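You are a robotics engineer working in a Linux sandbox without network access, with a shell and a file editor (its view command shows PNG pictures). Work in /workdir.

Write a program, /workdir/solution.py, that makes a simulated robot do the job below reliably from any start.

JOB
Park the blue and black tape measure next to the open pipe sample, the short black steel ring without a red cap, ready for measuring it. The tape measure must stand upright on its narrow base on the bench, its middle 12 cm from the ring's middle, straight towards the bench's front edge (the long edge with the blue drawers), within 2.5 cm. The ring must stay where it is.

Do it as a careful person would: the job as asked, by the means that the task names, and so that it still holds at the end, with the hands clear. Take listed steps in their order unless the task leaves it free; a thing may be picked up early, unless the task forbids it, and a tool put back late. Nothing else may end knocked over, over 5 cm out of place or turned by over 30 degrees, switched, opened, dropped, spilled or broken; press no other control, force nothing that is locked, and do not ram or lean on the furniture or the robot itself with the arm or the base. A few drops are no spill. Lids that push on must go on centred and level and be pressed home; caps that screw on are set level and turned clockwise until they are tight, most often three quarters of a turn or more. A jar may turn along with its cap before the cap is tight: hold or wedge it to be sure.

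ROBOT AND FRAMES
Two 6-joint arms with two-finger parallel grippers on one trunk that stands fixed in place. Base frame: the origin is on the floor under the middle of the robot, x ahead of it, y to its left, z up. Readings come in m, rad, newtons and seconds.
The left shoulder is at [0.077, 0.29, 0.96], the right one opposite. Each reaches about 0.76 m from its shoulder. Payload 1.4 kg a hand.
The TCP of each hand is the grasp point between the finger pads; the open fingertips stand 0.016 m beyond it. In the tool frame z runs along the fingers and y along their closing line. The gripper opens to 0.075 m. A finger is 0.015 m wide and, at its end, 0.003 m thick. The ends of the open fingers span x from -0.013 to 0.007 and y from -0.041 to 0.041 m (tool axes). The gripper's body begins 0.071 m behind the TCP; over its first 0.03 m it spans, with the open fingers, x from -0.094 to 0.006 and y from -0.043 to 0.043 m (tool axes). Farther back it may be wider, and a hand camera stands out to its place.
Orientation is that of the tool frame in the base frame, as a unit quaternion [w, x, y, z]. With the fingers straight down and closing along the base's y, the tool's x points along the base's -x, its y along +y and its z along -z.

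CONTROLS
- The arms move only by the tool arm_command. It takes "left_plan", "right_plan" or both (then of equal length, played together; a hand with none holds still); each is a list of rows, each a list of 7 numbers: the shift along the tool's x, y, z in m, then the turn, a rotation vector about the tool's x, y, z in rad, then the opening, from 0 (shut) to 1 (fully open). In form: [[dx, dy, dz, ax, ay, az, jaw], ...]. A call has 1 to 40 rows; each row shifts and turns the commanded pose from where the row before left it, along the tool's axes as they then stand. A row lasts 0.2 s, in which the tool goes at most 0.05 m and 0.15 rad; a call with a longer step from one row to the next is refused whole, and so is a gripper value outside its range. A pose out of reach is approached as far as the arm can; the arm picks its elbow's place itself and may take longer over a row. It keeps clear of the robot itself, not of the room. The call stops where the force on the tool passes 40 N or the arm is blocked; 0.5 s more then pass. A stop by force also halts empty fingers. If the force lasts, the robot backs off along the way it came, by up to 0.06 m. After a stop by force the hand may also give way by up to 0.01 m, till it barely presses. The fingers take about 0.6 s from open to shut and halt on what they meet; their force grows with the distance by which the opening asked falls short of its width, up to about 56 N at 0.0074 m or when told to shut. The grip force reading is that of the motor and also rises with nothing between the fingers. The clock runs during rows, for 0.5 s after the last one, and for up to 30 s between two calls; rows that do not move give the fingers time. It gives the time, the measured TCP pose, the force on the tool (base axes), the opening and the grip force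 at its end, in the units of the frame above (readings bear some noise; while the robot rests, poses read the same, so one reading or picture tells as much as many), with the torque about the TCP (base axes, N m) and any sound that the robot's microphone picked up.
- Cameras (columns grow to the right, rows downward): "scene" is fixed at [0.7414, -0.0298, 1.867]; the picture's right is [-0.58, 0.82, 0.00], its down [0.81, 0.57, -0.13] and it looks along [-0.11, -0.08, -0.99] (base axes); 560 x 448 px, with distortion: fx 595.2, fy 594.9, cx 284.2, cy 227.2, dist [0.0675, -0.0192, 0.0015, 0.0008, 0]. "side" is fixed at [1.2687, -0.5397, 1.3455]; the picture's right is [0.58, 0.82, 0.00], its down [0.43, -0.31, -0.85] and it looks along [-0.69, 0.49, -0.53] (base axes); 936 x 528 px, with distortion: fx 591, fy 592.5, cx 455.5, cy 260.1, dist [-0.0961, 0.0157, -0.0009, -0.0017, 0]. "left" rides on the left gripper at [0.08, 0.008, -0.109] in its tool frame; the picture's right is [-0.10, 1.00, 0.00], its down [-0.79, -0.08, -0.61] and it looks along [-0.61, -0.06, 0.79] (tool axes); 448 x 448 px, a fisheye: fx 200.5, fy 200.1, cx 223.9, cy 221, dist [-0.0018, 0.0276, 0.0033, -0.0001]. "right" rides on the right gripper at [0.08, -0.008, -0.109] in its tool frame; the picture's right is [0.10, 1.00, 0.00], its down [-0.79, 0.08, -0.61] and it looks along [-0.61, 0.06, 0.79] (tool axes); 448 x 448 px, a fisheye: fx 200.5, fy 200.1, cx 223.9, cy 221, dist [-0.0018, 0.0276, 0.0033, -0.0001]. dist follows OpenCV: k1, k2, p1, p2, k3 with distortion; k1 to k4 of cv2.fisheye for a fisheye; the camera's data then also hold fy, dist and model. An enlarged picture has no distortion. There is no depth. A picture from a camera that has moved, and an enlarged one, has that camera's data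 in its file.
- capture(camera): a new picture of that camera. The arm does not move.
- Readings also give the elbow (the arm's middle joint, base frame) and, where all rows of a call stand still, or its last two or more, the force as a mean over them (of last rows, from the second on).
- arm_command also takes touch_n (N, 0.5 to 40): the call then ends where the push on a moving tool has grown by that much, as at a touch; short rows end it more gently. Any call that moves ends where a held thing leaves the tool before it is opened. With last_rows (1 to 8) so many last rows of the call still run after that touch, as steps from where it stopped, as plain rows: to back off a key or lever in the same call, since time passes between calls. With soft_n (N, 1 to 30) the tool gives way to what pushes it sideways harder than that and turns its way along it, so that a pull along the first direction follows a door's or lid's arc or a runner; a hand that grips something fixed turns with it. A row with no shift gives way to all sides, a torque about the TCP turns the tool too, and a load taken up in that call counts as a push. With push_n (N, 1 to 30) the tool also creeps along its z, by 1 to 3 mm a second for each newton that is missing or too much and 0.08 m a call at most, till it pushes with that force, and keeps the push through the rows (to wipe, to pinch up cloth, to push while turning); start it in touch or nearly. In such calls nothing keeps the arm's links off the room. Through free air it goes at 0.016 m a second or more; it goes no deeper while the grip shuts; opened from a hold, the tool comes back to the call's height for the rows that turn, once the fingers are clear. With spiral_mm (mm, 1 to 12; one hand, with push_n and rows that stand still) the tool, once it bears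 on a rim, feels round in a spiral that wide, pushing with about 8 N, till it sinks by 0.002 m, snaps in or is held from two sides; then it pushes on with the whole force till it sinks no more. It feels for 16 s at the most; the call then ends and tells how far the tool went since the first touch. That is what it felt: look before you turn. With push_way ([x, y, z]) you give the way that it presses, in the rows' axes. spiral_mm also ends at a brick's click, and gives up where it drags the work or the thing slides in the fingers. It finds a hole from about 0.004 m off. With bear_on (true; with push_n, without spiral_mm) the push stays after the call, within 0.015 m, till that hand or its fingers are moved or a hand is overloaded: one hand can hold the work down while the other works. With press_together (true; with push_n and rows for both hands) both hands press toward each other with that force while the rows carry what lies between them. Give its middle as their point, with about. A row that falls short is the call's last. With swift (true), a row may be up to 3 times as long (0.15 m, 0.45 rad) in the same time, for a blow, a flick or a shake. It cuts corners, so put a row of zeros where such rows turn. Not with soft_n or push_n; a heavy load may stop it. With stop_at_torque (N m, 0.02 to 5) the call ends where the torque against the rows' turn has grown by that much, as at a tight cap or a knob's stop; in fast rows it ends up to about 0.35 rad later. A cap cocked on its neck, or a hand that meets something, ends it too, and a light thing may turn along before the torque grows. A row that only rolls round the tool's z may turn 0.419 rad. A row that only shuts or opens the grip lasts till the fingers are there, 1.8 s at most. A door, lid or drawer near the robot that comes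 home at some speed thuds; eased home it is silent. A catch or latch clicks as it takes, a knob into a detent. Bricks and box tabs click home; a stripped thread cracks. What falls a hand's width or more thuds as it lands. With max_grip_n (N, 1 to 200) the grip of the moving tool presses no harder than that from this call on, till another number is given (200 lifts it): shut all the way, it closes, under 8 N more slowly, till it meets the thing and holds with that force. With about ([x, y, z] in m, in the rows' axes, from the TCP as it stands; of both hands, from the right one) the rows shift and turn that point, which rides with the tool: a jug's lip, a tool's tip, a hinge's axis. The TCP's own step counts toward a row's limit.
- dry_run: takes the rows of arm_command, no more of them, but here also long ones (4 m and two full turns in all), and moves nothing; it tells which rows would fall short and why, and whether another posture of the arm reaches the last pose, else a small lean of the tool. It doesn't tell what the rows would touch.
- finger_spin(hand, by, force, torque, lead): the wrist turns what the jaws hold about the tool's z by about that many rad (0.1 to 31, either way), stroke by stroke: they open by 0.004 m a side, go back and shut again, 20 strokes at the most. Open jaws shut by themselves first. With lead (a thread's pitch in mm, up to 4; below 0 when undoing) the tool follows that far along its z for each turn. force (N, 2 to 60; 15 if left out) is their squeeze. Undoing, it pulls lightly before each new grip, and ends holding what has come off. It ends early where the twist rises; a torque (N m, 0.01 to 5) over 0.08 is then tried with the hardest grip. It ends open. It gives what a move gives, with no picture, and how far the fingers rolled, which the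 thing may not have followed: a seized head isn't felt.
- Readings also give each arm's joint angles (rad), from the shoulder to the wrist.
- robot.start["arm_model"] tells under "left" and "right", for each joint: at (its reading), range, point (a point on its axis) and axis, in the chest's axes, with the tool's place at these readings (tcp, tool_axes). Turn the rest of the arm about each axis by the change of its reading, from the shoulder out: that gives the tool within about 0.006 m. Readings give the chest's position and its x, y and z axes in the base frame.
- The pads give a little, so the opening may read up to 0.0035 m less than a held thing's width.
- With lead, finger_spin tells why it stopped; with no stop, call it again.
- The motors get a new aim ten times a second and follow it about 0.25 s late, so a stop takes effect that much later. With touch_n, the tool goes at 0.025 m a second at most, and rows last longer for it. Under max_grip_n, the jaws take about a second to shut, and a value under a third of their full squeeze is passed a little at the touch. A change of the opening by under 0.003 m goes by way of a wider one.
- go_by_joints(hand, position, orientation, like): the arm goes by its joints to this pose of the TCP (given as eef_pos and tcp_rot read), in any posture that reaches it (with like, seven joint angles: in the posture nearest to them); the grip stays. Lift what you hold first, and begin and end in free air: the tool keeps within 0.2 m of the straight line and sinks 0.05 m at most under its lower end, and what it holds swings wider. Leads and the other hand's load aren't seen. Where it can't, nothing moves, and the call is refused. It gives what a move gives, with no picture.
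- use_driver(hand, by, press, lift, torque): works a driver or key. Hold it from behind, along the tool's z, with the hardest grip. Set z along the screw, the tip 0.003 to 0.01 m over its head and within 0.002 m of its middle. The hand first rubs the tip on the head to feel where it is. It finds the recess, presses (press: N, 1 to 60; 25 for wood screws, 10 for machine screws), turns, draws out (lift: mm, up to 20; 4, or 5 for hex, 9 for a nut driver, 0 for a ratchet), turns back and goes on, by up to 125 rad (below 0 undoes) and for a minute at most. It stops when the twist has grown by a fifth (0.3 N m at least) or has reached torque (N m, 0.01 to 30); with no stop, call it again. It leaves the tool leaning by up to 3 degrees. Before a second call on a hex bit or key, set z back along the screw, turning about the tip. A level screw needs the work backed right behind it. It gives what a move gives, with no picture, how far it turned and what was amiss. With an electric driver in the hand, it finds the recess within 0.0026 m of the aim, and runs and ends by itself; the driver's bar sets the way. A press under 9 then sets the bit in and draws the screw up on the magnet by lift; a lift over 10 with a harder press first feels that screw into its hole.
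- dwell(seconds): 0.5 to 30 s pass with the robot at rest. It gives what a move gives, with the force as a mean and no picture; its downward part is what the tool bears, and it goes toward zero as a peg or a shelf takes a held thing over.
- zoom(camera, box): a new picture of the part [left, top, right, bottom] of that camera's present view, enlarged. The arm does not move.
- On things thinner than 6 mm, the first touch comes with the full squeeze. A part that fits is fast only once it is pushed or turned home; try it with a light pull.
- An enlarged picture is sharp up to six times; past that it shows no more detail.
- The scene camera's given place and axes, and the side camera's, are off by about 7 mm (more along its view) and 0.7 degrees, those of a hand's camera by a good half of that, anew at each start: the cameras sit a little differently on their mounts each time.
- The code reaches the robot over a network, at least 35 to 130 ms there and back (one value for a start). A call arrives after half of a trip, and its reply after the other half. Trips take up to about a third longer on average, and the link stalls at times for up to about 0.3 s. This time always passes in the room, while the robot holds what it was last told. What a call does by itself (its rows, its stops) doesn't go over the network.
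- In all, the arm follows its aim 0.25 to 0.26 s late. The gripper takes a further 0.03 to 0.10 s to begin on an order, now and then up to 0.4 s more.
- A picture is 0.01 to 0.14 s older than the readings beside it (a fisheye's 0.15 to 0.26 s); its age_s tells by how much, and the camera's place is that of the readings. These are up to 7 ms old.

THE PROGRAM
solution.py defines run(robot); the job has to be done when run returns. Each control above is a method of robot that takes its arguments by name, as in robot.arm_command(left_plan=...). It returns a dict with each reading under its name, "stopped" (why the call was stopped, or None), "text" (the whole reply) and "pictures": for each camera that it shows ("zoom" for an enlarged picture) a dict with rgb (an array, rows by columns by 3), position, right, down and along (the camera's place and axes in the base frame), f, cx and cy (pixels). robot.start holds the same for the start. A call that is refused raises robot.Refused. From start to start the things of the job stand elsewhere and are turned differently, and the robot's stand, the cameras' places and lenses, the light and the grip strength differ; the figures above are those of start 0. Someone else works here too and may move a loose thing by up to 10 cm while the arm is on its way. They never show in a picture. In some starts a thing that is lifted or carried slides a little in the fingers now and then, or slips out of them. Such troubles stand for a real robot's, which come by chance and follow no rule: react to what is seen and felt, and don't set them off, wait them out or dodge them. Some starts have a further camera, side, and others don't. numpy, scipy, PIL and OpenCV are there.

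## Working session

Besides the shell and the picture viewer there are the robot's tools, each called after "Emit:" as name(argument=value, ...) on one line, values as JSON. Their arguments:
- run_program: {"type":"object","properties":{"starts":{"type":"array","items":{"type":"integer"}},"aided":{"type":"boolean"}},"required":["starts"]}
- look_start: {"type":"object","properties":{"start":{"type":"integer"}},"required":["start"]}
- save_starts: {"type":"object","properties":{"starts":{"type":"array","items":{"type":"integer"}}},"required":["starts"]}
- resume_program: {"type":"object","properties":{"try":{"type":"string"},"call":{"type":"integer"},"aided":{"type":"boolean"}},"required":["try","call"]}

Start 0 reads:
time: 0.0
left_eef_pos: [0.303, 0.1367, 1.0109]
left_tcp_rot: [0.0, 0.001, 1.0, -0.003]
left_ft_force: [0.2, -0.6, -1.4]
left_moment: [0.01, 0.0, 0.01]
left_grip_width: 0.0749
left_gripper_force: 0.1
left_joint angles: [0.513, 0.227, 0.0, 1.449, 1.463, 1.564, 0.511]
left_elbow: [0.13, 0.2618, 1.2177]
right_eef_pos: [0.2614, -0.0813, 1.0106]
right_tcp_rot: [0.004, -0.001, 1.0, 0.0]
right_ft_force: [0.1, -0.3, -0.3]
right_moment: [0.0, 0.01, 0.01]
right_grip_width: 0.0751
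right_gripper_force: 0.0
right_joint angles: [0.73, 0.22, 0.0, 1.457, 1.459, 1.576, 0.73]
right_elbow: [0.12, -0.2459, 1.2203]
chest position: [-0.0001, -0.0001, 0.9599]
chest axes: [[1.0, -0.0002, 0.0], [0.0002, 1.0, 0.0], [0.0, 0.0, 1.0]]
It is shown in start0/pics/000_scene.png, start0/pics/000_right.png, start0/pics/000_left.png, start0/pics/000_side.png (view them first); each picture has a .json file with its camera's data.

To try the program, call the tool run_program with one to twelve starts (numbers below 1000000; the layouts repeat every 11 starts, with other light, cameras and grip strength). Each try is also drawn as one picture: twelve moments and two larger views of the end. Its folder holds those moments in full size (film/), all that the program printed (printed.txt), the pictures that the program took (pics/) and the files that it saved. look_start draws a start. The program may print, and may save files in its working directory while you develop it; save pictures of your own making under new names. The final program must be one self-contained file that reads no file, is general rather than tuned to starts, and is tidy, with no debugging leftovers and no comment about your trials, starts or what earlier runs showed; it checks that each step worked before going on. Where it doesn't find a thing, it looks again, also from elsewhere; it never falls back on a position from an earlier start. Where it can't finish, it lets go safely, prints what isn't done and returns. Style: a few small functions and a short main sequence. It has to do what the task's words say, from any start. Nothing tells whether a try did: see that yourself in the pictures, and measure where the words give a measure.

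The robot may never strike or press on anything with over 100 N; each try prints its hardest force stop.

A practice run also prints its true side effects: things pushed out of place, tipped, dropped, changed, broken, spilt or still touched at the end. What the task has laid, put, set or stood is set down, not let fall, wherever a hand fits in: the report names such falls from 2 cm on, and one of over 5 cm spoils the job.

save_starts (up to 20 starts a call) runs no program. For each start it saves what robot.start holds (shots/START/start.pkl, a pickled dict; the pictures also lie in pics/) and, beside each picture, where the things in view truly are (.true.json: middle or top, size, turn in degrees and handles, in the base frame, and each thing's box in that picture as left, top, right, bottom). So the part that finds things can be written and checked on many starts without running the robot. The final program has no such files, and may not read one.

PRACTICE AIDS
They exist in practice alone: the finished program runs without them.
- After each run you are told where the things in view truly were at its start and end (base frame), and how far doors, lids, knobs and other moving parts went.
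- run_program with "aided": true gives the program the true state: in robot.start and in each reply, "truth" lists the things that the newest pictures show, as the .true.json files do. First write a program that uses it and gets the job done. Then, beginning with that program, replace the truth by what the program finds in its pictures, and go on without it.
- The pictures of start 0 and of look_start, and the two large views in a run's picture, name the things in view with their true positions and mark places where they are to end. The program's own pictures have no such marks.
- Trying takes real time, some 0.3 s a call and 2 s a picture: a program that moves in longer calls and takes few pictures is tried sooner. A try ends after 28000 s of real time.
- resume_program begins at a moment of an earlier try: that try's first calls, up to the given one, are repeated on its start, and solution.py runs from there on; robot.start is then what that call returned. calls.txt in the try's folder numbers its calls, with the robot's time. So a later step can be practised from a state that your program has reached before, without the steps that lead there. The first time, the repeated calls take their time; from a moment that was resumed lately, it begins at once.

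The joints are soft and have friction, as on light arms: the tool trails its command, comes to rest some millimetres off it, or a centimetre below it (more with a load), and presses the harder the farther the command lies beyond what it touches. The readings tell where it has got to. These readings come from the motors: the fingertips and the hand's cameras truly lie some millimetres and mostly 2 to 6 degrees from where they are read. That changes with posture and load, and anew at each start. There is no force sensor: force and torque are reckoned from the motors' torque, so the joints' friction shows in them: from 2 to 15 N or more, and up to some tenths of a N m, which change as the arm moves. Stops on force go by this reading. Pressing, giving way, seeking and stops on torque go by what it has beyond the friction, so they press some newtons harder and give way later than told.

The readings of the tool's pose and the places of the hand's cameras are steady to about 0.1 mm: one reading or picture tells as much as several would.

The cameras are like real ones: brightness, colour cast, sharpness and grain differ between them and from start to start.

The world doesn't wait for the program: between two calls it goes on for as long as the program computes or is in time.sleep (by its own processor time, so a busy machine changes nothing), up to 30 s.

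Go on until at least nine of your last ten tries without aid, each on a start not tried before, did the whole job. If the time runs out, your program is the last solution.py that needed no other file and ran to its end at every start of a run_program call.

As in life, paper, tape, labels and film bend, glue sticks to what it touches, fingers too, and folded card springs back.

```bash
cd /workdir; ls -laR . | head -60; for f in start0/pics/*.json; do echo $f; cat $f; echo; done; nproc; free -g; python3 -c "import cv2, numpy, scipy; print(cv2.__version__, numpy.__version__, scipy.__version__)"
```

```text
.:
total 16
drwxr-xr-x  4 agent agent 4096 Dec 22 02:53 .
drwxr-xr-x 22 root  root  4096 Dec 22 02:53 ..
drwxr-xr-x  2 agent agent 4096 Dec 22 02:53 pics
drwxr-xr-x  3 agent agent 4096 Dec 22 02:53 start0

./pics:
total 8
drwxr-xr-x 2 agent agent 4096 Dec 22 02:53 .
drwxr-xr-x 4 agent agent 4096 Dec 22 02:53 ..

./start0:
total 12
drwxr-xr-x 3 agent agent 4096 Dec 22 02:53 .
drwxr-xr-x 4 agent agent 4096 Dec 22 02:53 ..
drwxr-xr-x 2 agent agent 4096 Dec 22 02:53 pics

./start0/pics:
total 1424
drwxr-xr-x 2 agent agent   4096 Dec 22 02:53 .
drwxr-xr-x 3 agent agent   4096 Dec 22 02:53 ..
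-rw-r--r-- 1 agent agent    275 Jan  1  1970 000_left.json
-rw-r--r-- 1 agent agent 265181 Jan  1  1970 000_left.png
-rw-r--r-- 1 agent agent    275 Jan  1  1970 000_right.json
-rw-r--r-- 1 agent agent 244984 Jan  1  1970 000_right.png
-rw-r--r-- 1 agent agent    273 Jan  1  1970 000_scene.json
-rw-r--r-- 1 agent agent 306275 Jan  1  1970 000_scene.png
-rw-r--r-- 1 agent agent    278 Jan  1  1970 000_side.json
-rw-r--r-- 1 agent agent 612218 Jan  1  1970 000_side.png
start0/pics/000_left.json
{"position": [0.2226, 0.1456, 1.1199], "right": [0.0985, 0.9951, -0.0085], "down": [0.7868, -0.0727, 0.613], "along": [0.6093, -0.067, -0.7901], "f": 200.5, "cx": 223.9, "cy": 221.0, "fy": 200.1, "dist": [-0.0018, 0.0276, 0.0033, -0.0001], "model": "fisheye", "age_s": 0.196}
start0/pics/000_right.json
{"position": [0.1815, -0.0895, 1.1192], "right": [-0.1003, 0.995, -0.0016], "down": [0.7819, 0.0798, 0.6183], "along": [0.6153, 0.0607, -0.786], "f": 200.5, "cx": 223.9, "cy": 221.0, "fy": 200.1, "dist": [-0.0018, 0.0276, 0.0033, -0.0001], "model": "fisheye", "age_s": 0.204}
start0/pics/000_scene.json
{"position": [0.7414, -0.0298, 1.867], "right": [-0.5762, 0.8173, 0.0], "down": [0.81, 0.5711, -0.1331], "along": [-0.1088, -0.0767, -0.9911], "f": 595.2, "cx": 284.2, "cy": 227.2, "fy": 594.9, "dist": [0.0675, -0.0192, 0.0015, 0.0008, 0], "model": "radial", "age_s": 0.08}
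start0/pics/000_side.json
{"position": [1.2687, -0.5397, 1.3455], "right": [0.5774, 0.8165, 0.0], "down": [0.4339, -0.3068, -0.8471], "along": [-0.6916, 0.4891, -0.5314], "f": 591.0, "cx": 455.5, "cy": 260.1, "fy": 592.5, "dist": [-0.0961, 0.0157, -0.0009, -0.0017, 0], "model": "radial", "age_s": 0.088}
2
               total        used        free      shared  buff/cache   available
Mem:               3           0           3           0           0           3
Swap:              0           0           0
4.12.0 2.3.5 1.16.1
```

View /workdir/start0/pics/000_scene.png

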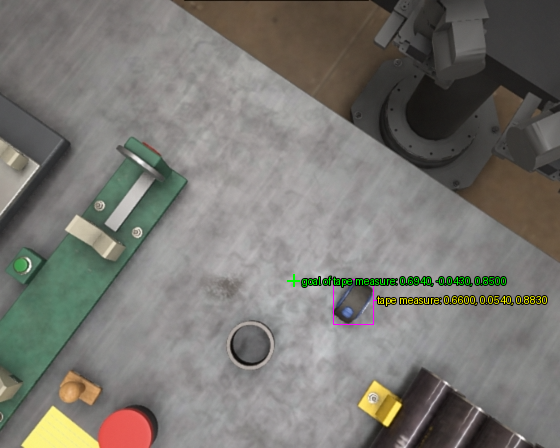

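View /workdir/start0/pics/000_side.png

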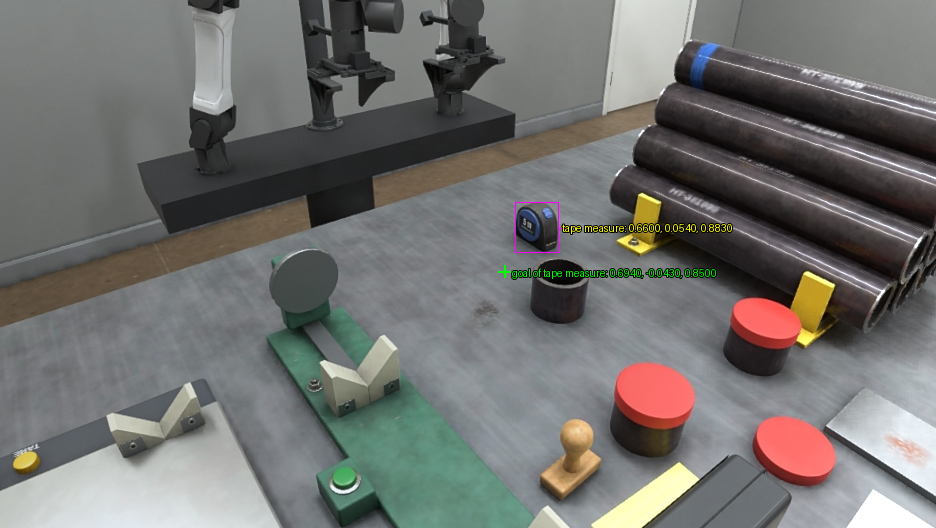

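View /workdir/start0/pics/000_left.png

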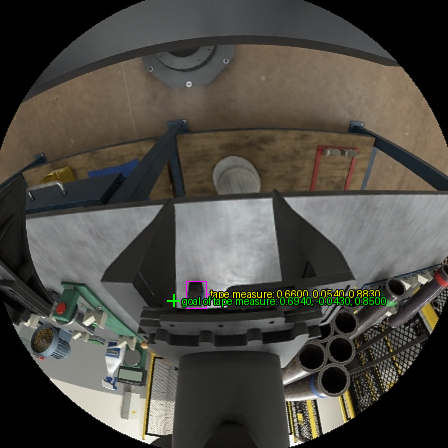

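View /workdir/start0/pics/000_right.png

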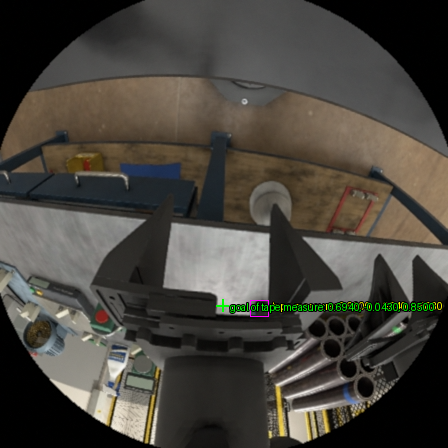

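Emit:
save_starts(starts=[0,1,2,3,4,5,6,7,8,9,10,11,12,13,14,15,16,17,18,19])

```text
shots/0: start.pkl, pics/000_scene.true.json, pics/000_right.true.json, pics/000_left.true.json, pics/000_side.true.json
shots/1: start.pkl, pics/000_scene.true.json, pics/000_right.true.json, pics/000_left.true.json, pics/000_side.true.json
shots/2: start.pkl, pics/000_scene.true.json, pics/000_right.true.json, pics/000_left.true.json, pics/000_side.true.json
shots/3: start.pkl, pics/000_scene.true.json, pics/000_right.true.json, pics/000_left.true.json, pics/000_side.true.json
shots/4: start.pkl, pics/000_scene.true.json, pics/000_right.true.json, pics/000_left.true.json, pics/000_side.true.json
shots/5: start.pkl, pics/000_scene.true.json, pics/000_right.true.json, pics/000_left.true.json, pics/000_side.true.json
shots/6: start.pkl, pics/000_scene.true.json, pics/000_right.true.json, pics/000_left.true.json, pics/000_side.true.json
shots/7: start.pkl, pics/000_scene.true.json, pics/000_right.true.json, pics/000_left.true.json, pics/000_side.true.json
shots/8: start.pkl, pics/000_scene.true.json, pics/000_right.true.json, pics/000_left.true.json, pics/000_side.true.json
shots/9: start.pkl, pics/000_scene.true.json, pics/000_right.true.json, pics/000_left.true.json, pics/000_side.true.json
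shots/10: start.pkl, pics/000_scene.true.json, pics/000_right.true.json, pics/000_left.true.json, pics/000_side.true.json
shots/11: start.pkl, pics/000_scene.true.json, pics/000_right.true.json, pics/000_left.true.json, pics/000_side.true.json
shots/12: start.pkl, pics/000_scene.true.json, pics/000_right.true.json, pics/000_left.true.json, pics/000_side.true.json
shots/13: start.pkl, pics/000_scene.true.json, pics/000_right.true.json, pics/000_left.true.json, pics/000_side.true.json
shots/14: start.pkl, pics/000_scene.true.json, pics/000_right.true.json, pics/000_left.true.json, pics/000_side.true.json
shots/15: start.pkl, pics/000_scene.true.json, pics/000_right.true.json, pics/000_left.true.json, pics/000_side.true.json
shots/16: start.pkl, pics/000_scene.true.json, pics/000_right.true.json, pics/000_left.true.json, pics/000_side.true.json
shots/17: start.pkl, pics/000_scene.true.json, pics/000_right.true.json, pics/000_left.true.json, pics/000_side.true.json
shots/18: start.pkl, pics/000_scene.true.json, pics/000_right.true.json, pics/000_left.true.json, pics/000_side.true.json
shots/19: start.pkl, pics/000_scene.true.json, pics/000_right.true.json, pics/000_left.true.json, pics/000_side.true.json
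```

```bash
cd /workdir; ls shots/0 shots/0/pics; cat shots/0/pics/*.true.json; python3 -c "
import pickle,pprint,numpy as np
s=pickle.load(open('shots/0/start.pkl','rb'))
for k,v in s.items():
    if k=='pictures':
        for c,p in v.items(): print(c,{a:(b.shape if a=='rgb' else b) for a,b in p.items()})
    else: print(k,':',v)
"
python3 -c "
import pickle,json
for i in range(20):
    s=pickle.load(open(f'shots/{i}/start.pkl','rb'))
    print(i,list(s['pictures']),s['pictures']['scene']['position'],s['pictures']['scene']['along'],s['pictures']['scene']['f'],s['left_eef_pos'],s['right_eef_pos'])
    print('   ',open(f'shots/{i}/pics/000_scene.true.json').read().replace('\n','').replace('  ',''))
"
```

```text
shots/0:
pics
start.pkl

shots/0/pics:
000_left.json
000_left.png
000_left.true.json
000_right.json
000_right.png
000_right.true.json
000_scene.json
000_scene.png
000_scene.true.json
000_side.json
000_side.png
000_side.true.json
{"time_s": 0.0, "things": [{"name": "tape measure", "centre": [0.66, 0.054, 0.883], "size": [0.072, 0.032, 0.067], "yaw": 0.0, "tilt": 1, "foot_top_z": [0.85, 0.917], "box": [186, 281, 206, 308]}, {"name": "checking bench top", "top": [0.815, -0.07, 0.85], "size": [0.4, 0.31], "yaw": -90.0}]}{"time_s": 0.0, "things": [{"name": "tape measure", "centre": [0.66, 0.054, 0.883], "size": [0.072, 0.032, 0.067], "yaw": 0.0, "tilt": 1, "foot_top_z": [0.85, 0.917], "box": [250, 300, 268, 316]}, {"name": "checking bench top", "top": [0.815, -0.07, 0.85], "size": [0.4, 0.31], "yaw": -90.0}]}{"time_s": 0.0, "things": [{"name": "tape measure", "centre": [0.66, 0.054, 0.883], "size": [0.072, 0.032, 0.067], "yaw": 0.0, "tilt": 1, "foot_top_z": [0.85, 0.917], "box": [333, 279, 373, 324]}, {"name": "checking bench top", "top": [0.815, -0.07, 0.85], "size":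 [0.4, 0.31], "yaw": -90.0}]}{"time_s": 0.0, "things": [{"name": "tape measure", "centre": [0.66, 0.054, 0.883], "size": [0.072, 0.032, 0.067], "yaw": 0.0, "tilt": 1, "foot_top_z": [0.85, 0.917], "box": [515, 202, 558, 252]}, {"name": "checking bench top", "top": [0.815, -0.07, 0.85], "size": [0.4, 0.31], "yaw": -90.0}]}stopped : None
text : time: 0.0
left_eef_pos: [0.303, 0.1367, 1.0109]
left_tcp_rot: [0.0, 0.001, 1.0, -0.003]
left_ft_force: [0.2, -0.6, -1.4]
left_moment: [0.01, 0.0, 0.01]
left_grip_width: 0.0749
left_gripper_force: 0.1
left_joint angles: [0.513, 0.227, 0.0, 1.449, 1.463, 1.564, 0.511]
left_elbow: [0.13, 0.2618, 1.2177]
right_eef_pos: [0.2614, -0.0813, 1.0106]
right_tcp_rot: [0.004, -0.001, 1.0, 0.0]
right_ft_force: [0.1, -0.3, -0.3]
right_moment: [0.0, 0.01, 0.01]
right_grip_width: 0.0751
right_gripper_force: 0.0
right_joint angles: [0.73, 0.22, 0.0, 1.457, 1.459, 1.576, 0.73]
right_elbow: [0.12, -0.2459, 1.2203]
chest position: [-0.0001, -0.0001, 0.9599]
chest axes: [[1.0, -0.0002, 0.0], [0.0002, 1.0, 0.0], [0.0, 0.0, 1.0]]
time : 0.0
left_eef_pos : [0.303, 0.1367, 1.0109]
left_tcp_rot : [0.0, 0.001, 1.0, -0.003]
left_ft_force : [0.2, -0.6, -1.4]
left_moment : [0.01, 0.0, 0.01]
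left_grip_width : 0.0749
left_gripper_force : 0.1
left_joint angles : [0.513, 0.227, 0.0, 1.449, 1.463, 1.564, 0.511]
left_elbow : [0.13, 0.2618, 1.2177]
right_eef_pos : [0.2614, -0.0813, 1.0106]
right_tcp_rot : [0.004, -0.001, 1.0, 0.0]
right_ft_force : [0.1, -0.3, -0.3]
right_moment : [0.0, 0.01, 0.01]
right_grip_width : 0.0751
right_gripper_force : 0.0
right_joint angles : [0.73, 0.22, 0.0, 1.457, 1.459, 1.576, 0.73]
right_elbow : [0.12, -0.2459, 1.2203]
chest position : [-0.0001, -0.0001, 0.9599]
chest axes : [[1.0, -0.0002, 0.0], [0.0002, 1.0, 0.0], [0.0, 0.0, 1.0]]
scene {'position': array([ 0.7414, -0.0298,  1.867 ]), 'right': array([-0.5762,  0.8173,  0.    ]), 'down': array([ 0.81  ,  0.5711, -0.1331]), 'along': array([-0.1088, -0.0767, -0.9911]), 'f': 595.2, 'cx': 284.2, 'cy': 227.2, 'fy': 594.9, 'dist': array([ 0.0675, -0.0192,  0.0015,  0.0008,  0.    ]), 'model': 'radial', 'age_s': 0.08, 'rgb': (448, 560, 3)}
right {'position': array([ 0.1815, -0.0895,  1.1192]), 'right': array([-0.1003,  0.995 , -0.0016]), 'down': array([0.7819, 0.0798, 0.6183]), 'along': array([ 0.6153,  0.0607, -0.786 ]), 'f': 200.5, 'cx': 223.9, 'cy': 221.0, 'fy': 200.1, 'dist': array([-0.0018,  0.0276,  0.0033, -0.0001]), 'model': 'fisheye', 'age_s': 0.204, 'rgb': (448, 448, 3)}
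left {'position': array([0.2226, 0.1456, 1.1199]), 'right': array([ 0.0985,  0.9951, -0.0085]), 'down': array([ 0.7868, -0.0727,  0.613 ]), 'along': array([ 0.6093, -0.067 , -0.7901]), 'f': 200.5, 'cx': 223.9, 'cy': 221.0, 'fy': 200.1, 'dist': array([-0.0018,  0.0276,  0.0033, -0.0001]), 'model': 'fisheye', 'age_s': 0.196, 'rgb': (448, 448, 3)}
side {'position': array([ 1.2687, -0.5397,  1.3455]), 'right': array([0.5774, 0.8165, 0.    ]), 'down': array([ 0.4339, -0.3068, -0.8471]), 'along': array([-0.6916,  0.4891, -0.5314]), 'f': 591.0, 'cx': 455.5, 'cy': 260.1, 'fy': 592.5, 'dist': array([-0.0961,  0.0157, -0.0009, -0.0017,  0.    ]), 'model': 'radial', 'age_s': 0.088, 'rgb': (528, 936, 3)}
arm_model : {'left': {'at': [0.514, 0.22654, 0.0, 1.44915, 1.46241, 1.56382, 0.51191], 'range': [[-2.58309, 3.01942], [-1.53589, 2.05949], [0.0, 0.0], [0.03491, 3.05433], [-1.53589, 1.53589], [0.03491, 3.10669], [-2.05949, 2.05949]], 'point': [[0.06, 0.3, -0.0409], [0.0774, 0.2901, 0.0], [0.0774, 0.2901, 0.0], [0.129, 0.261, 0.2573], [0.3467, 0.1381, 0.2913], [0.3813, 0.1186, 0.2174], [0.3469, 0.1377, 0.182]], 'axis': [[0.0, 0.0, -1.0], [0.4916, 0.8708, 0.0], [0.0, 0.0, 0.0], [0.4916, 0.8708, 0.0], [0.4916, 0.8708, 0.0], [0.8708, -0.4916, 0.0036], [0.0003, 0.0078, 1.0]], 'slides': [False, False, False, False, False, False, False], 'tcp': [0.3029, 0.1368, 0.051], 'tool_axes': [[-1.0, 0.0021, 0.0003], [0.0021, 1.0, -0.0078], [-0.0003, -0.0078, -1.0]]}, 'right': {'at': [0.73042, 0.21991, 0.0, 1.45787, 1.45822, 1.57551, 0.72867], 'range': [[-2.58309, 3.01942], [-1.53589, 2.05949], [0.0, 0.0], [0.03491, 3.05433], [-1.53589, 1.53589], [0.03491, 3.10669], [-2.05949, 2.05949]], 'point': [[0.06, -0.3, -0.0409], [0.0749, -0.2866, 0.0], [0.0749, -0.2866, 0.0], [0.1178, -0.2482, 0.2576], [0.304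, -0.0814, 0.2911], [0.3338, -0.0548, 0.2173], [0.3046, -0.0812, 0.1818]], 'axis': [[0.0, 0.0, 1.0], [-0.6671, 0.745, 0.0], [0.0, 0.0, 0.0], [-0.6671, 0.745, 0.0], [-0.6671, 0.745, 0.0], [-0.7449, -0.6671, -0.0054], [0.0072, 0.0001, -1.0]], 'slides': [False, False, False, False, False, False, False], 'tcp': [0.2615, -0.0812, 0.0505], 'tool_axes': [[-1.0, -0.0016, -0.0072], [-0.0016, 1.0, 0.0001], [0.0072, 0.0001, -1.0]]}}
0 ['scene', 'right', 'left', 'side'] [ 0.7414 -0.0298  1.867 ] [-0.1088 -0.0767 -0.9911] 595.2 [0.303, 0.1367, 1.0109] [0.2614, -0.0813, 1.0106]
    {"time_s": 0.0, "things": [{"name": "tape measure", "centre": [0.66, 0.054, 0.883], "size": [0.072, 0.032, 0.067], "yaw": 0.0, "tilt": 1, "foot_top_z": [0.85, 0.917], "box": [333, 279, 373, 324]}, {"name": "checking bench top", "top": [0.815, -0.07, 0.85], "size": [0.4, 0.31], "yaw": -90.0}]}
1 ['scene', 'right', 'left', 'side'] [ 0.58   -0.2231  1.8284] [-0.0236  0.1085 -0.9938] 595.2 [0.2638, 0.0733, 1.0105] [0.2803, -0.1808, 1.0103]
    {"time_s": 0.0, "things": [{"name": "tape measure", "centre": [0.563, -0.005, 0.883], "size": [0.072, 0.032, 0.067], "yaw": 0.0, "tilt": 1, "foot_top_z": [0.85, 0.917], "box": [279, 143, 325, 177]}, {"name": "checking bench top", "top": [0.715, -0.12, 0.85], "size": [0.4, 0.31], "yaw": -90.0}, {"name": "gauge anvil", "centre": [0.57, -0.4, 0.93], "handles": [[0.551, -0.4, 0.944]], "moves": "slides", "axis": [1.0, 0.0, 0.0], "now": -0.0, "shut_open": [0.0, 0.062], "box": [235, 384, 268, 448]}]}
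2 ['scene', 'right', 'left', 'side'] [ 0.9325 -0.1614  1.7866] [-0.3368  0.0602 -0.9396] 455.8 [0.306, 0.1321, 1.0108] [0.3082, -0.1258, 1.0103]
    {"time_s": 0.0, "things": [{"name": "tape measure", "centre": [0.608, 0.002, 0.883], "size": [0.072, 0.032, 0.067], "yaw": 0.0, "tilt": 1, "foot_top_z": [0.85, 0.917], "box": [314, 204, 337, 243]}, {"name": "checking bench top", "top": [0.765, -0.12, 0.85], "size": [0.4, 0.31], "yaw": -90.0}, {"name": "gauge anvil", "centre": [0.62, -0.4, 0.93], "handles": [[0.601, -0.4, 0.944]], "moves": "slides", "axis": [1.0, 0.0, 0.0], "now": -0.0, "shut_open": [0.0, 0.062], "box": [101, 235, 151, 264]}]}
3 ['scene', 'right', 'left', 'side'] [0.2731 0.046  1.7784] [ 0.2985 -0.1948 -0.9343] 595.2 [0.2534, 0.0996, 1.0103] [0.3033, -0.148, 1.0138]
    {"time_s": 0.0, "things": [{"name": "tape measure", "centre": [0.572, -0.003, 0.883], "size": [0.072, 0.032, 0.067], "yaw": 0.0, "tilt": 1, "foot_top_z": [0.85, 0.917], "box": [183, 242, 224, 293]}, {"name": "checking bench top", "top": [0.715, -0.12, 0.85], "size": [0.4, 0.31], "yaw": -90.0}, {"name": "gauge anvil", "centre": [0.57, -0.4, 0.93], "handles": [[0.551, -0.4, 0.944]], "moves": "slides", "axis": [1.0, 0.0, 0.0], "now": -0.0, "shut_open": [0.0, 0.062], "box": [383, 99, 435, 160]}, {"name": "pipe sample ring", "centre": [0.699, -0.117, 0.88], "size": [0.076, 0.076, 0.06], "yaw": -90.0, "tilt": 0, "foot_top_z": [0.85, 0.91], "box": [197, 141, 246, 197]}]}
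4 ['scene', 'right', 'left', 'side'] [ 0.2767 -0.2014  1.8021] [ 0.34    0.1089 -0.9341] 595.2 [0.2578, 0.0921, 1.0105] [0.2516, -0.1036, 1.0097]
    {"time_s": 0.0, "things": [{"name": "tape measure", "centre": [0.613, 0.021, 0.883], "size": [0.072, 0.032, 0.067], "yaw": 0.0, "tilt": 1, "foot_top_z": [0.85, 0.917], "box": [197, 183, 230, 233]}, {"name": "checking bench top", "top": [0.765, -0.12, 0.85], "size": [0.4, 0.31], "yaw": -90.0}]}
5 ['scene', 'right', 'left', 'side'] [ 0.5406 -0.0273  1.9449] [ 0.037   0.1312 -0.9907] 541.9 [0.2624, 0.4589, 1.0073] [0.2956, -0.1525, 1.0099]
    {"time_s": 0.0, "things": [{"name": "tape measure", "centre": [0.613, 0.061, 0.883], "size": [0.072, 0.032, 0.067], "yaw": 0.0, "tilt": 1, "foot_top_z": [0.85, 0.917], "box": [289, 238, 328, 264]}, {"name": "checking bench top", "top": [0.765, -0.07, 0.85], "size": [0.4, 0.31], "yaw": -90.0}, {"name": "gauge anvil", "centre": [0.62, -0.35, 0.93], "handles": [[0.601, -0.35, 0.944]], "moves": "slides", "axis": [1.0, 0.0, 0.0], "now": -0.0, "shut_open": [0.0, 0.062], "box": [360, 448, 382, 456]}]}
6 ['scene', 'right', 'left', 'side'] [ 0.6304 -0.3497  1.8271] [-0.0483  0.2582 -0.9649] 584.5 [0.2556, 0.092, 1.011] [0.2787, -0.1813, 1.0095]
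    {"time_s": 0.0, "things": [{"name": "tape measure", "centre": [0.604, -0.004, 0.883], "size": [0.072, 0.032, 0.067], "yaw": 0.0, "tilt": 1, "foot_top_z": [0.85, 0.917], "box": [279, 155, 323, 190]}, {"name": "checking bench top", "top": [0.765, -0.12, 0.85], "size": [0.4, 0.31], "yaw": -90.0}, {"name": "gauge anvil", "centre": [0.62, -0.4, 0.93], "handles": [[0.601, -0.4, 0.944]], "moves": "slides", "axis": [1.0, 0.0, 0.0], "now": -0.0, "shut_open": [0.0, 0.062], "box": [248, 388, 279, 455]}]}
7 ['scene', 'right', 'left', 'side'] [0.4987 0.3064 1.9229] [ 0.0499 -0.3804 -0.9235] 595.2 [0.2779, 0.4401, 1.0086] [0.2909, -0.1588, 1.0102]
    {"time_s": 0.0, "things": [{"name": "tape measure", "centre": [0.621, -0.008, 0.883], "size": [0.072, 0.032, 0.067], "yaw": 0.0, "tilt": 1, "foot_top_z": [0.85, 0.917], "box": [220, 267, 261, 297]}, {"name": "checking bench top", "top": [0.765, -0.12, 0.85], "size": [0.4, 0.31], "yaw": -90.0}, {"name": "gauge anvil", "centre": [0.62, -0.4, 0.93], "handles": [[0.601, -0.4, 0.944]], "moves": "slides", "axis": [1.0, 0.0, 0.0], "now": -0.0, "shut_open": [0.0, 0.062], "box": [259, 63, 280, 118]}]}
8 ['scene', 'right', 'left', 'side'] [ 0.1674 -0.076   2.1202] [ 0.2957  0.0077 -0.9553] 595.2 [0.3052, 0.1324, 1.011] [0.2789, -0.1842, 1.0104]
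    {"time_s": 0.0, "things": [{"name": "tape measure", "centre": [0.568, 0.019, 0.883], "size": [0.072, 0.032, 0.067], "yaw": 0.0, "tilt": 1, "foot_top_z": [0.85, 0.917], "box": [235, 201, 254, 237]}, {"name": "checking bench top", "top": [0.715, -0.12, 0.85], "size": [0.4, 0.31], "yaw": -90.0}, {"name": "gauge anvil", "centre": [0.57, -0.4, 0.93], "handles": [[0.551, -0.4, 0.944]], "moves": "slides", "axis": [1.0, 0.0, 0.0], "now": -0.0, "shut_open": [0.0, 0.062], "box": [423, 197, 467, 227]}]}
9 ['scene', 'right', 'left', 'side'] [ 0.5593 -0.0546  1.9272] [-0.0107  0.1576 -0.9874] 444.5 [0.2631, 0.4596, 1.029] [0.3077, -0.128, 1.0103]
    {"time_s": 0.0, "things": [{"name": "tape measure", "centre": [0.565, 0.055, 0.883], "size": [0.072, 0.032, 0.067], "yaw": 0.0, "tilt": 1, "foot_top_z": [0.85, 0.917], "box": [275, 243, 306, 262]}, {"name": "checking bench top", "top": [0.715, -0.07, 0.85], "size": [0.4, 0.31], "yaw": -90.0}, {"name": "gauge anvil", "centre": [0.57, -0.35, 0.93], "handles": [[0.551, -0.35, 0.944]], "moves": "slides", "axis": [1.0, 0.0, 0.0], "now": -0.0, "shut_open": [0.0, 0.062], "box": [269, 420, 288, 457]}, {"name": "pipe sample ring", "centre": [0.683, -0.067, 0.88], "size": [0.076, 0.076, 0.06], "yaw": -90.0, "tilt": 0, "foot_top_z": [0.85, 0.91], "box": [320, 292, 355, 327]}, {"name": "left bench drawer", "centre": [0.451, -0.395, 0.679], "handles": [[0.282, -0.395, 0.71]], "moves": "slides", "axis": [-1.0, 0.0, 0.0], "now": 0.0, "shut_open": [0.0, 0.34]}]}
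10 ['scene', 'right', 'left', 'side'] [ 0.4371 -0.3419  1.8158] [ 0.2249  0.3691 -0.9017] 534.9 [0.3068, 0.1281, 1.0109] [0.256, -0.0925, 1.0105]
    {"time_s": 0.0, "things": [{"name": "tape measure", "centre": [0.651, 0.054, 0.883], "size": [0.072, 0.032, 0.067], "yaw": 0.0, "tilt": 1, "foot_top_z": [0.85, 0.917], "box": [258, 205, 296, 243]}, {"name": "checking bench top", "top": [0.815, -0.07, 0.85], "size": [0.4, 0.31], "yaw": -90.0}]}
11 ['scene', 'right', 'left', 'side'] [ 0.7871 -0.0648  1.9455] [-0.2199  0.0719 -0.9729] 360.8 [0.2601, 0.4619, 1.0071] [0.2934, -0.1571, 1.0103]
    {"time_s": 0.0, "things": [{"name": "tape measure", "centre": [0.66, 0.054, 0.883], "size": [0.072, 0.032, 0.067], "yaw": 0.0, "tilt": 1, "foot_top_z": [0.85, 0.917], "box": [295, 246, 312, 272]}, {"name": "checking bench top", "top": [0.815, -0.07, 0.85], "size": [0.4, 0.31], "yaw": -90.0}, {"name": "gauge anvil", "centre": [0.67, -0.35, 0.93], "handles": [[0.651, -0.35, 0.944]], "moves": "slides", "axis": [1.0, 0.0, 0.0], "now": -0.0, "shut_open": [0.0, 0.062], "box": [148, 297, 182, 317]}]}
12 ['scene', 'right', 'left', 'side'] [ 0.6486 -0.1072  1.8321] [-0.1045 -0.0286 -0.9941] 595.2 [0.2618, 0.0807, 1.0101] [0.2812, -0.1797, 1.01]
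    {"time_s": 0.0, "things": [{"name": "tape measure", "centre": [0.563, -0.005, 0.883], "size": [0.072, 0.032, 0.067], "yaw": 0.0, "tilt": 1, "foot_top_z": [0.85, 0.917], "box": [342, 230, 375, 277]}, {"name": "checking bench top", "top": [0.715, -0.12, 0.85], "size": [0.4, 0.31], "yaw": -90.0}, {"name": "gauge anvil", "centre": [0.57, -0.4, 0.93], "handles": [[0.551, -0.4, 0.944]], "moves": "slides", "axis": [1.0, 0.0, 0.0], "now": -0.0, "shut_open": [0.0, 0.062], "box": [80, 166, 144, 201]}]}
13 ['scene', 'right', 'left', 'side'] [ 0.5763 -0.0586  1.9481] [ 0.01    0.1293 -0.9916] 497.7 [0.2734, 0.4455, 1.0078] [0.295, -0.155, 1.0105]
    {"time_s": 0.0, "things": [{"name": "tape measure", "centre": [0.608, 0.002, 0.883], "size": [0.072, 0.032, 0.067], "yaw": 0.0, "tilt": 1, "foot_top_z": [0.85, 0.917], "box": [279, 259, 312, 280]}, {"name": "checking bench top", "top": [0.765, -0.12, 0.85], "size": [0.4, 0.31], "yaw": -90.0}, {"name": "gauge anvil", "centre": [0.62, -0.4, 0.93], "handles": [[0.601, -0.4, 0.944]], "moves": "slides", "axis": [1.0, 0.0, 0.0], "now": -0.0, "shut_open": [0.0, 0.062], "box": [309, 451, 326, 456]}]}
14 ['scene', 'right', 'left', 'side'] [ 0.4176 -0.0407  1.83  ] [ 0.1585 -0.0442 -0.9864] 535.6 [0.2538, 0.1027, 1.0102] [0.3031, -0.1412, 1.0104]
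    {"time_s": 0.0, "things": [{"name": "tape measure", "centre": [0.572, -0.003, 0.883], "size": [0.072, 0.032, 0.067], "yaw": 0.0, "tilt": 1, "foot_top_z": [0.85, 0.917], "box": [229, 211, 257, 254]}, {"name": "checking bench top", "top": [0.715, -0.12, 0.85], "size": [0.4, 0.31], "yaw": -90.0}, {"name": "gauge anvil", "centre": [0.57, -0.4, 0.93], "handles": [[0.551, -0.4, 0.944]], "moves": "slides", "axis": [1.0, 0.0, 0.0], "now": -0.0, "shut_open": [0.0, 0.062], "box": [435, 146, 488, 186]}, {"name": "pipe sample ring", "centre": [0.699, -0.117, 0.88], "size": [0.076, 0.076, 0.06], "yaw": -90.0, "tilt": 0, "foot_top_z": [0.85, 0.91], "box": [262, 125, 305, 174]}]}
15 ['scene', 'right', 'left', 'side'] [0.6397 0.0028 1.9611] [-0.1321  0.0079 -0.9912] 418.3 [0.2718, 0.4474, 1.008] [0.2997, -0.1443, 1.0094]
    {"time_s": 0.0, "things": [{"name": "tape measure", "centre": [0.613, 0.021, 0.883], "size": [0.072, 0.032, 0.067], "yaw": 0.0, "tilt": 1, "foot_top_z": [0.85, 0.917], "box": [286, 263, 302, 292]}, {"name": "checking bench top", "top": [0.765, -0.12, 0.85], "size": [0.4, 0.31], "yaw": -90.0}, {"name": "gauge anvil", "centre": [0.62, -0.4, 0.93], "handles": [[0.601, -0.4, 0.944]], "moves": "slides", "axis": [1.0, 0.0, 0.0], "now": -0.0, "shut_open": [0.0, 0.062], "box": [100, 284, 142, 301]}]}
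16 ['scene', 'right', 'left', 'side'] [ 0.335  -0.0388  1.9093] [ 0.1488  0.1203 -0.9815] 440.5 [0.2624, 0.4592, 1.0066] [0.2975, -0.149, 1.0093]
    {"time_s": 0.0, "things": [{"name": "tape measure", "centre": [0.613, 0.061, 0.883], "size": [0.072, 0.032, 0.067], "yaw": 0.0, "tilt": 1, "foot_top_z": [0.85, 0.917], "box": [309, 184, 337, 216]}, {"name": "checking bench top", "top": [0.765, -0.07, 0.85], "size": [0.4, 0.31], "yaw": -90.0}, {"name": "gauge anvil", "centre": [0.62, -0.35, 0.93], "handles": [[0.601, -0.35, 0.944]], "moves": "slides", "axis": [1.0, 0.0, 0.0], "now": -0.0, "shut_open": [0.0, 0.062], "box": [454, 288, 506, 320]}]}
17 ['scene', 'right', 'left', 'side'] [0.2252 0.0448 2.2556] [ 0.2501  0.0383 -0.9674] 595.2 [0.2751, 0.4428, 1.0081] [0.2912, -0.1616, 1.0096]
    {"time_s": 0.0, "things": [{"name": "tape measure", "centre": [0.604, -0.004, 0.883], "size": [0.072, 0.032, 0.067], "yaw": 0.0, "tilt": 1, "foot_top_z": [0.85, 0.917], "box": [321, 205, 341, 238]}, {"name": "checking bench top", "top": [0.765, -0.12, 0.85], "size": [0.4, 0.31], "yaw": -90.0}, {"name": "gauge anvil", "centre": [0.62, -0.4, 0.93], "handles": [[0.601, -0.4, 0.944]], "moves": "slides", "axis": [1.0, 0.0, 0.0], "now": -0.0, "shut_open": [0.0, 0.062], "box": [486, 222, 532, 249]}]}
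18 ['scene', 'right', 'left', 'side'] [ 0.4934 -0.1182  1.9384] [ 0.0826  0.1682 -0.9823] 494.9 [0.2771, 0.4398, 1.0084] [0.2827, -0.1736, 1.0101]
    {"time_s": 0.0, "things": [{"name": "tape measure", "centre": [0.621, -0.008, 0.883], "size": [0.072, 0.032, 0.067], "yaw": 0.0, "tilt": 1, "foot_top_z": [0.85, 0.917], "box": [297, 226, 332, 255]}, {"name": "checking bench top", "top": [0.765, -0.12, 0.85], "size": [0.4, 0.31], "yaw": -90.0}, {"name": "gauge anvil", "centre": [0.62, -0.4, 0.93], "handles": [[0.601, -0.4, 0.944]], "moves": "slides", "axis": [1.0, 0.0, 0.0], "now": -0.0, "shut_open": [0.0, 0.062], "box": [389, 393, 431, 441]}]}
19 ['scene', 'right', 'left', 'side'] [ 0.666  -0.1254  1.8392] [-0.096   0.0563 -0.9938] 434.9 [0.2515, 0.1031, 1.0107] [0.308, -0.129, 1.0108]
    {"time_s": 0.0, "things": [{"name": "tape measure", "centre": [0.568, 0.019, 0.883], "size": [0.072, 0.032, 0.067], "yaw": 0.0, "tilt": 1, "foot_top_z": [0.85, 0.917], "box": [308, 188, 337, 223]}, {"name": "checking bench top", "top": [0.715, -0.12, 0.85], "size": [0.4, 0.31], "yaw": -90.0}, {"name": "gauge anvil", "centre": [0.57, -0.4, 0.93], "handles": [[0.551, -0.4, 0.944]], "moves": "slides", "axis": [1.0, 0.0, 0.0], "now": -0.0, "shut_open": [0.0, 0.062], "box": [124, 290, 169, 323]}, {"name": "pipe sample ring", "centre": [0.728, -0.117, 0.88], "size": [0.076, 0.076, 0.06], "yaw": -90.0, "tilt": 0, "foot_top_z": [0.85, 0.91], "box": [288, 281, 325, 319]}]}
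```

```bash
cd /workdir; mkdir -p dev; cat > dev/mont.py <<'E'
import pickle,sys,numpy as np,cv2
def mont(ims,cols):
    h=max(i.shape[0] for i in ims); w=max(i.shape[1] for i in ims)
    rows=(len(ims)+cols-1)//cols
    o=np.zeros((rows*h,cols*w,3),np.uint8)
    for k,i in enumerate(ims):
        r,c=divmod(k,cols); o[r*h:r*h+i.shape[0],c*w:c*w+i.shape[1]]=i
    return o
if __name__=='__main__':
    cam=sys.argv[1]; cols=int(sys.argv[2]); out=sys.argv[3]
    ims=[]
    for i in sys.argv[4:]:
        s=pickle.load(open(f'shots/{i}/start.pkl','rb'))
        if cam not in s['pictures']: continue
        im=s['pictures'][cam]['rgb'][:,:,::-1].copy()
        cv2.putText(im,i,(5,20),0,0.7,(0,255,255),2); ims.append(im)
    cv2.imwrite(out,mont(ims,cols))
E
python3 dev/mont.py scene 3 dev/m1.png 0 1 2 3 4 5 6 7 8; python3 dev/mont.py scene 3 dev/m2.png 9 10 11 12 13 14 15 16 17;  python3 dev/mont.py side 2 dev/m3.png 1 2 3 4 5 6
```

```text
(no output)
```

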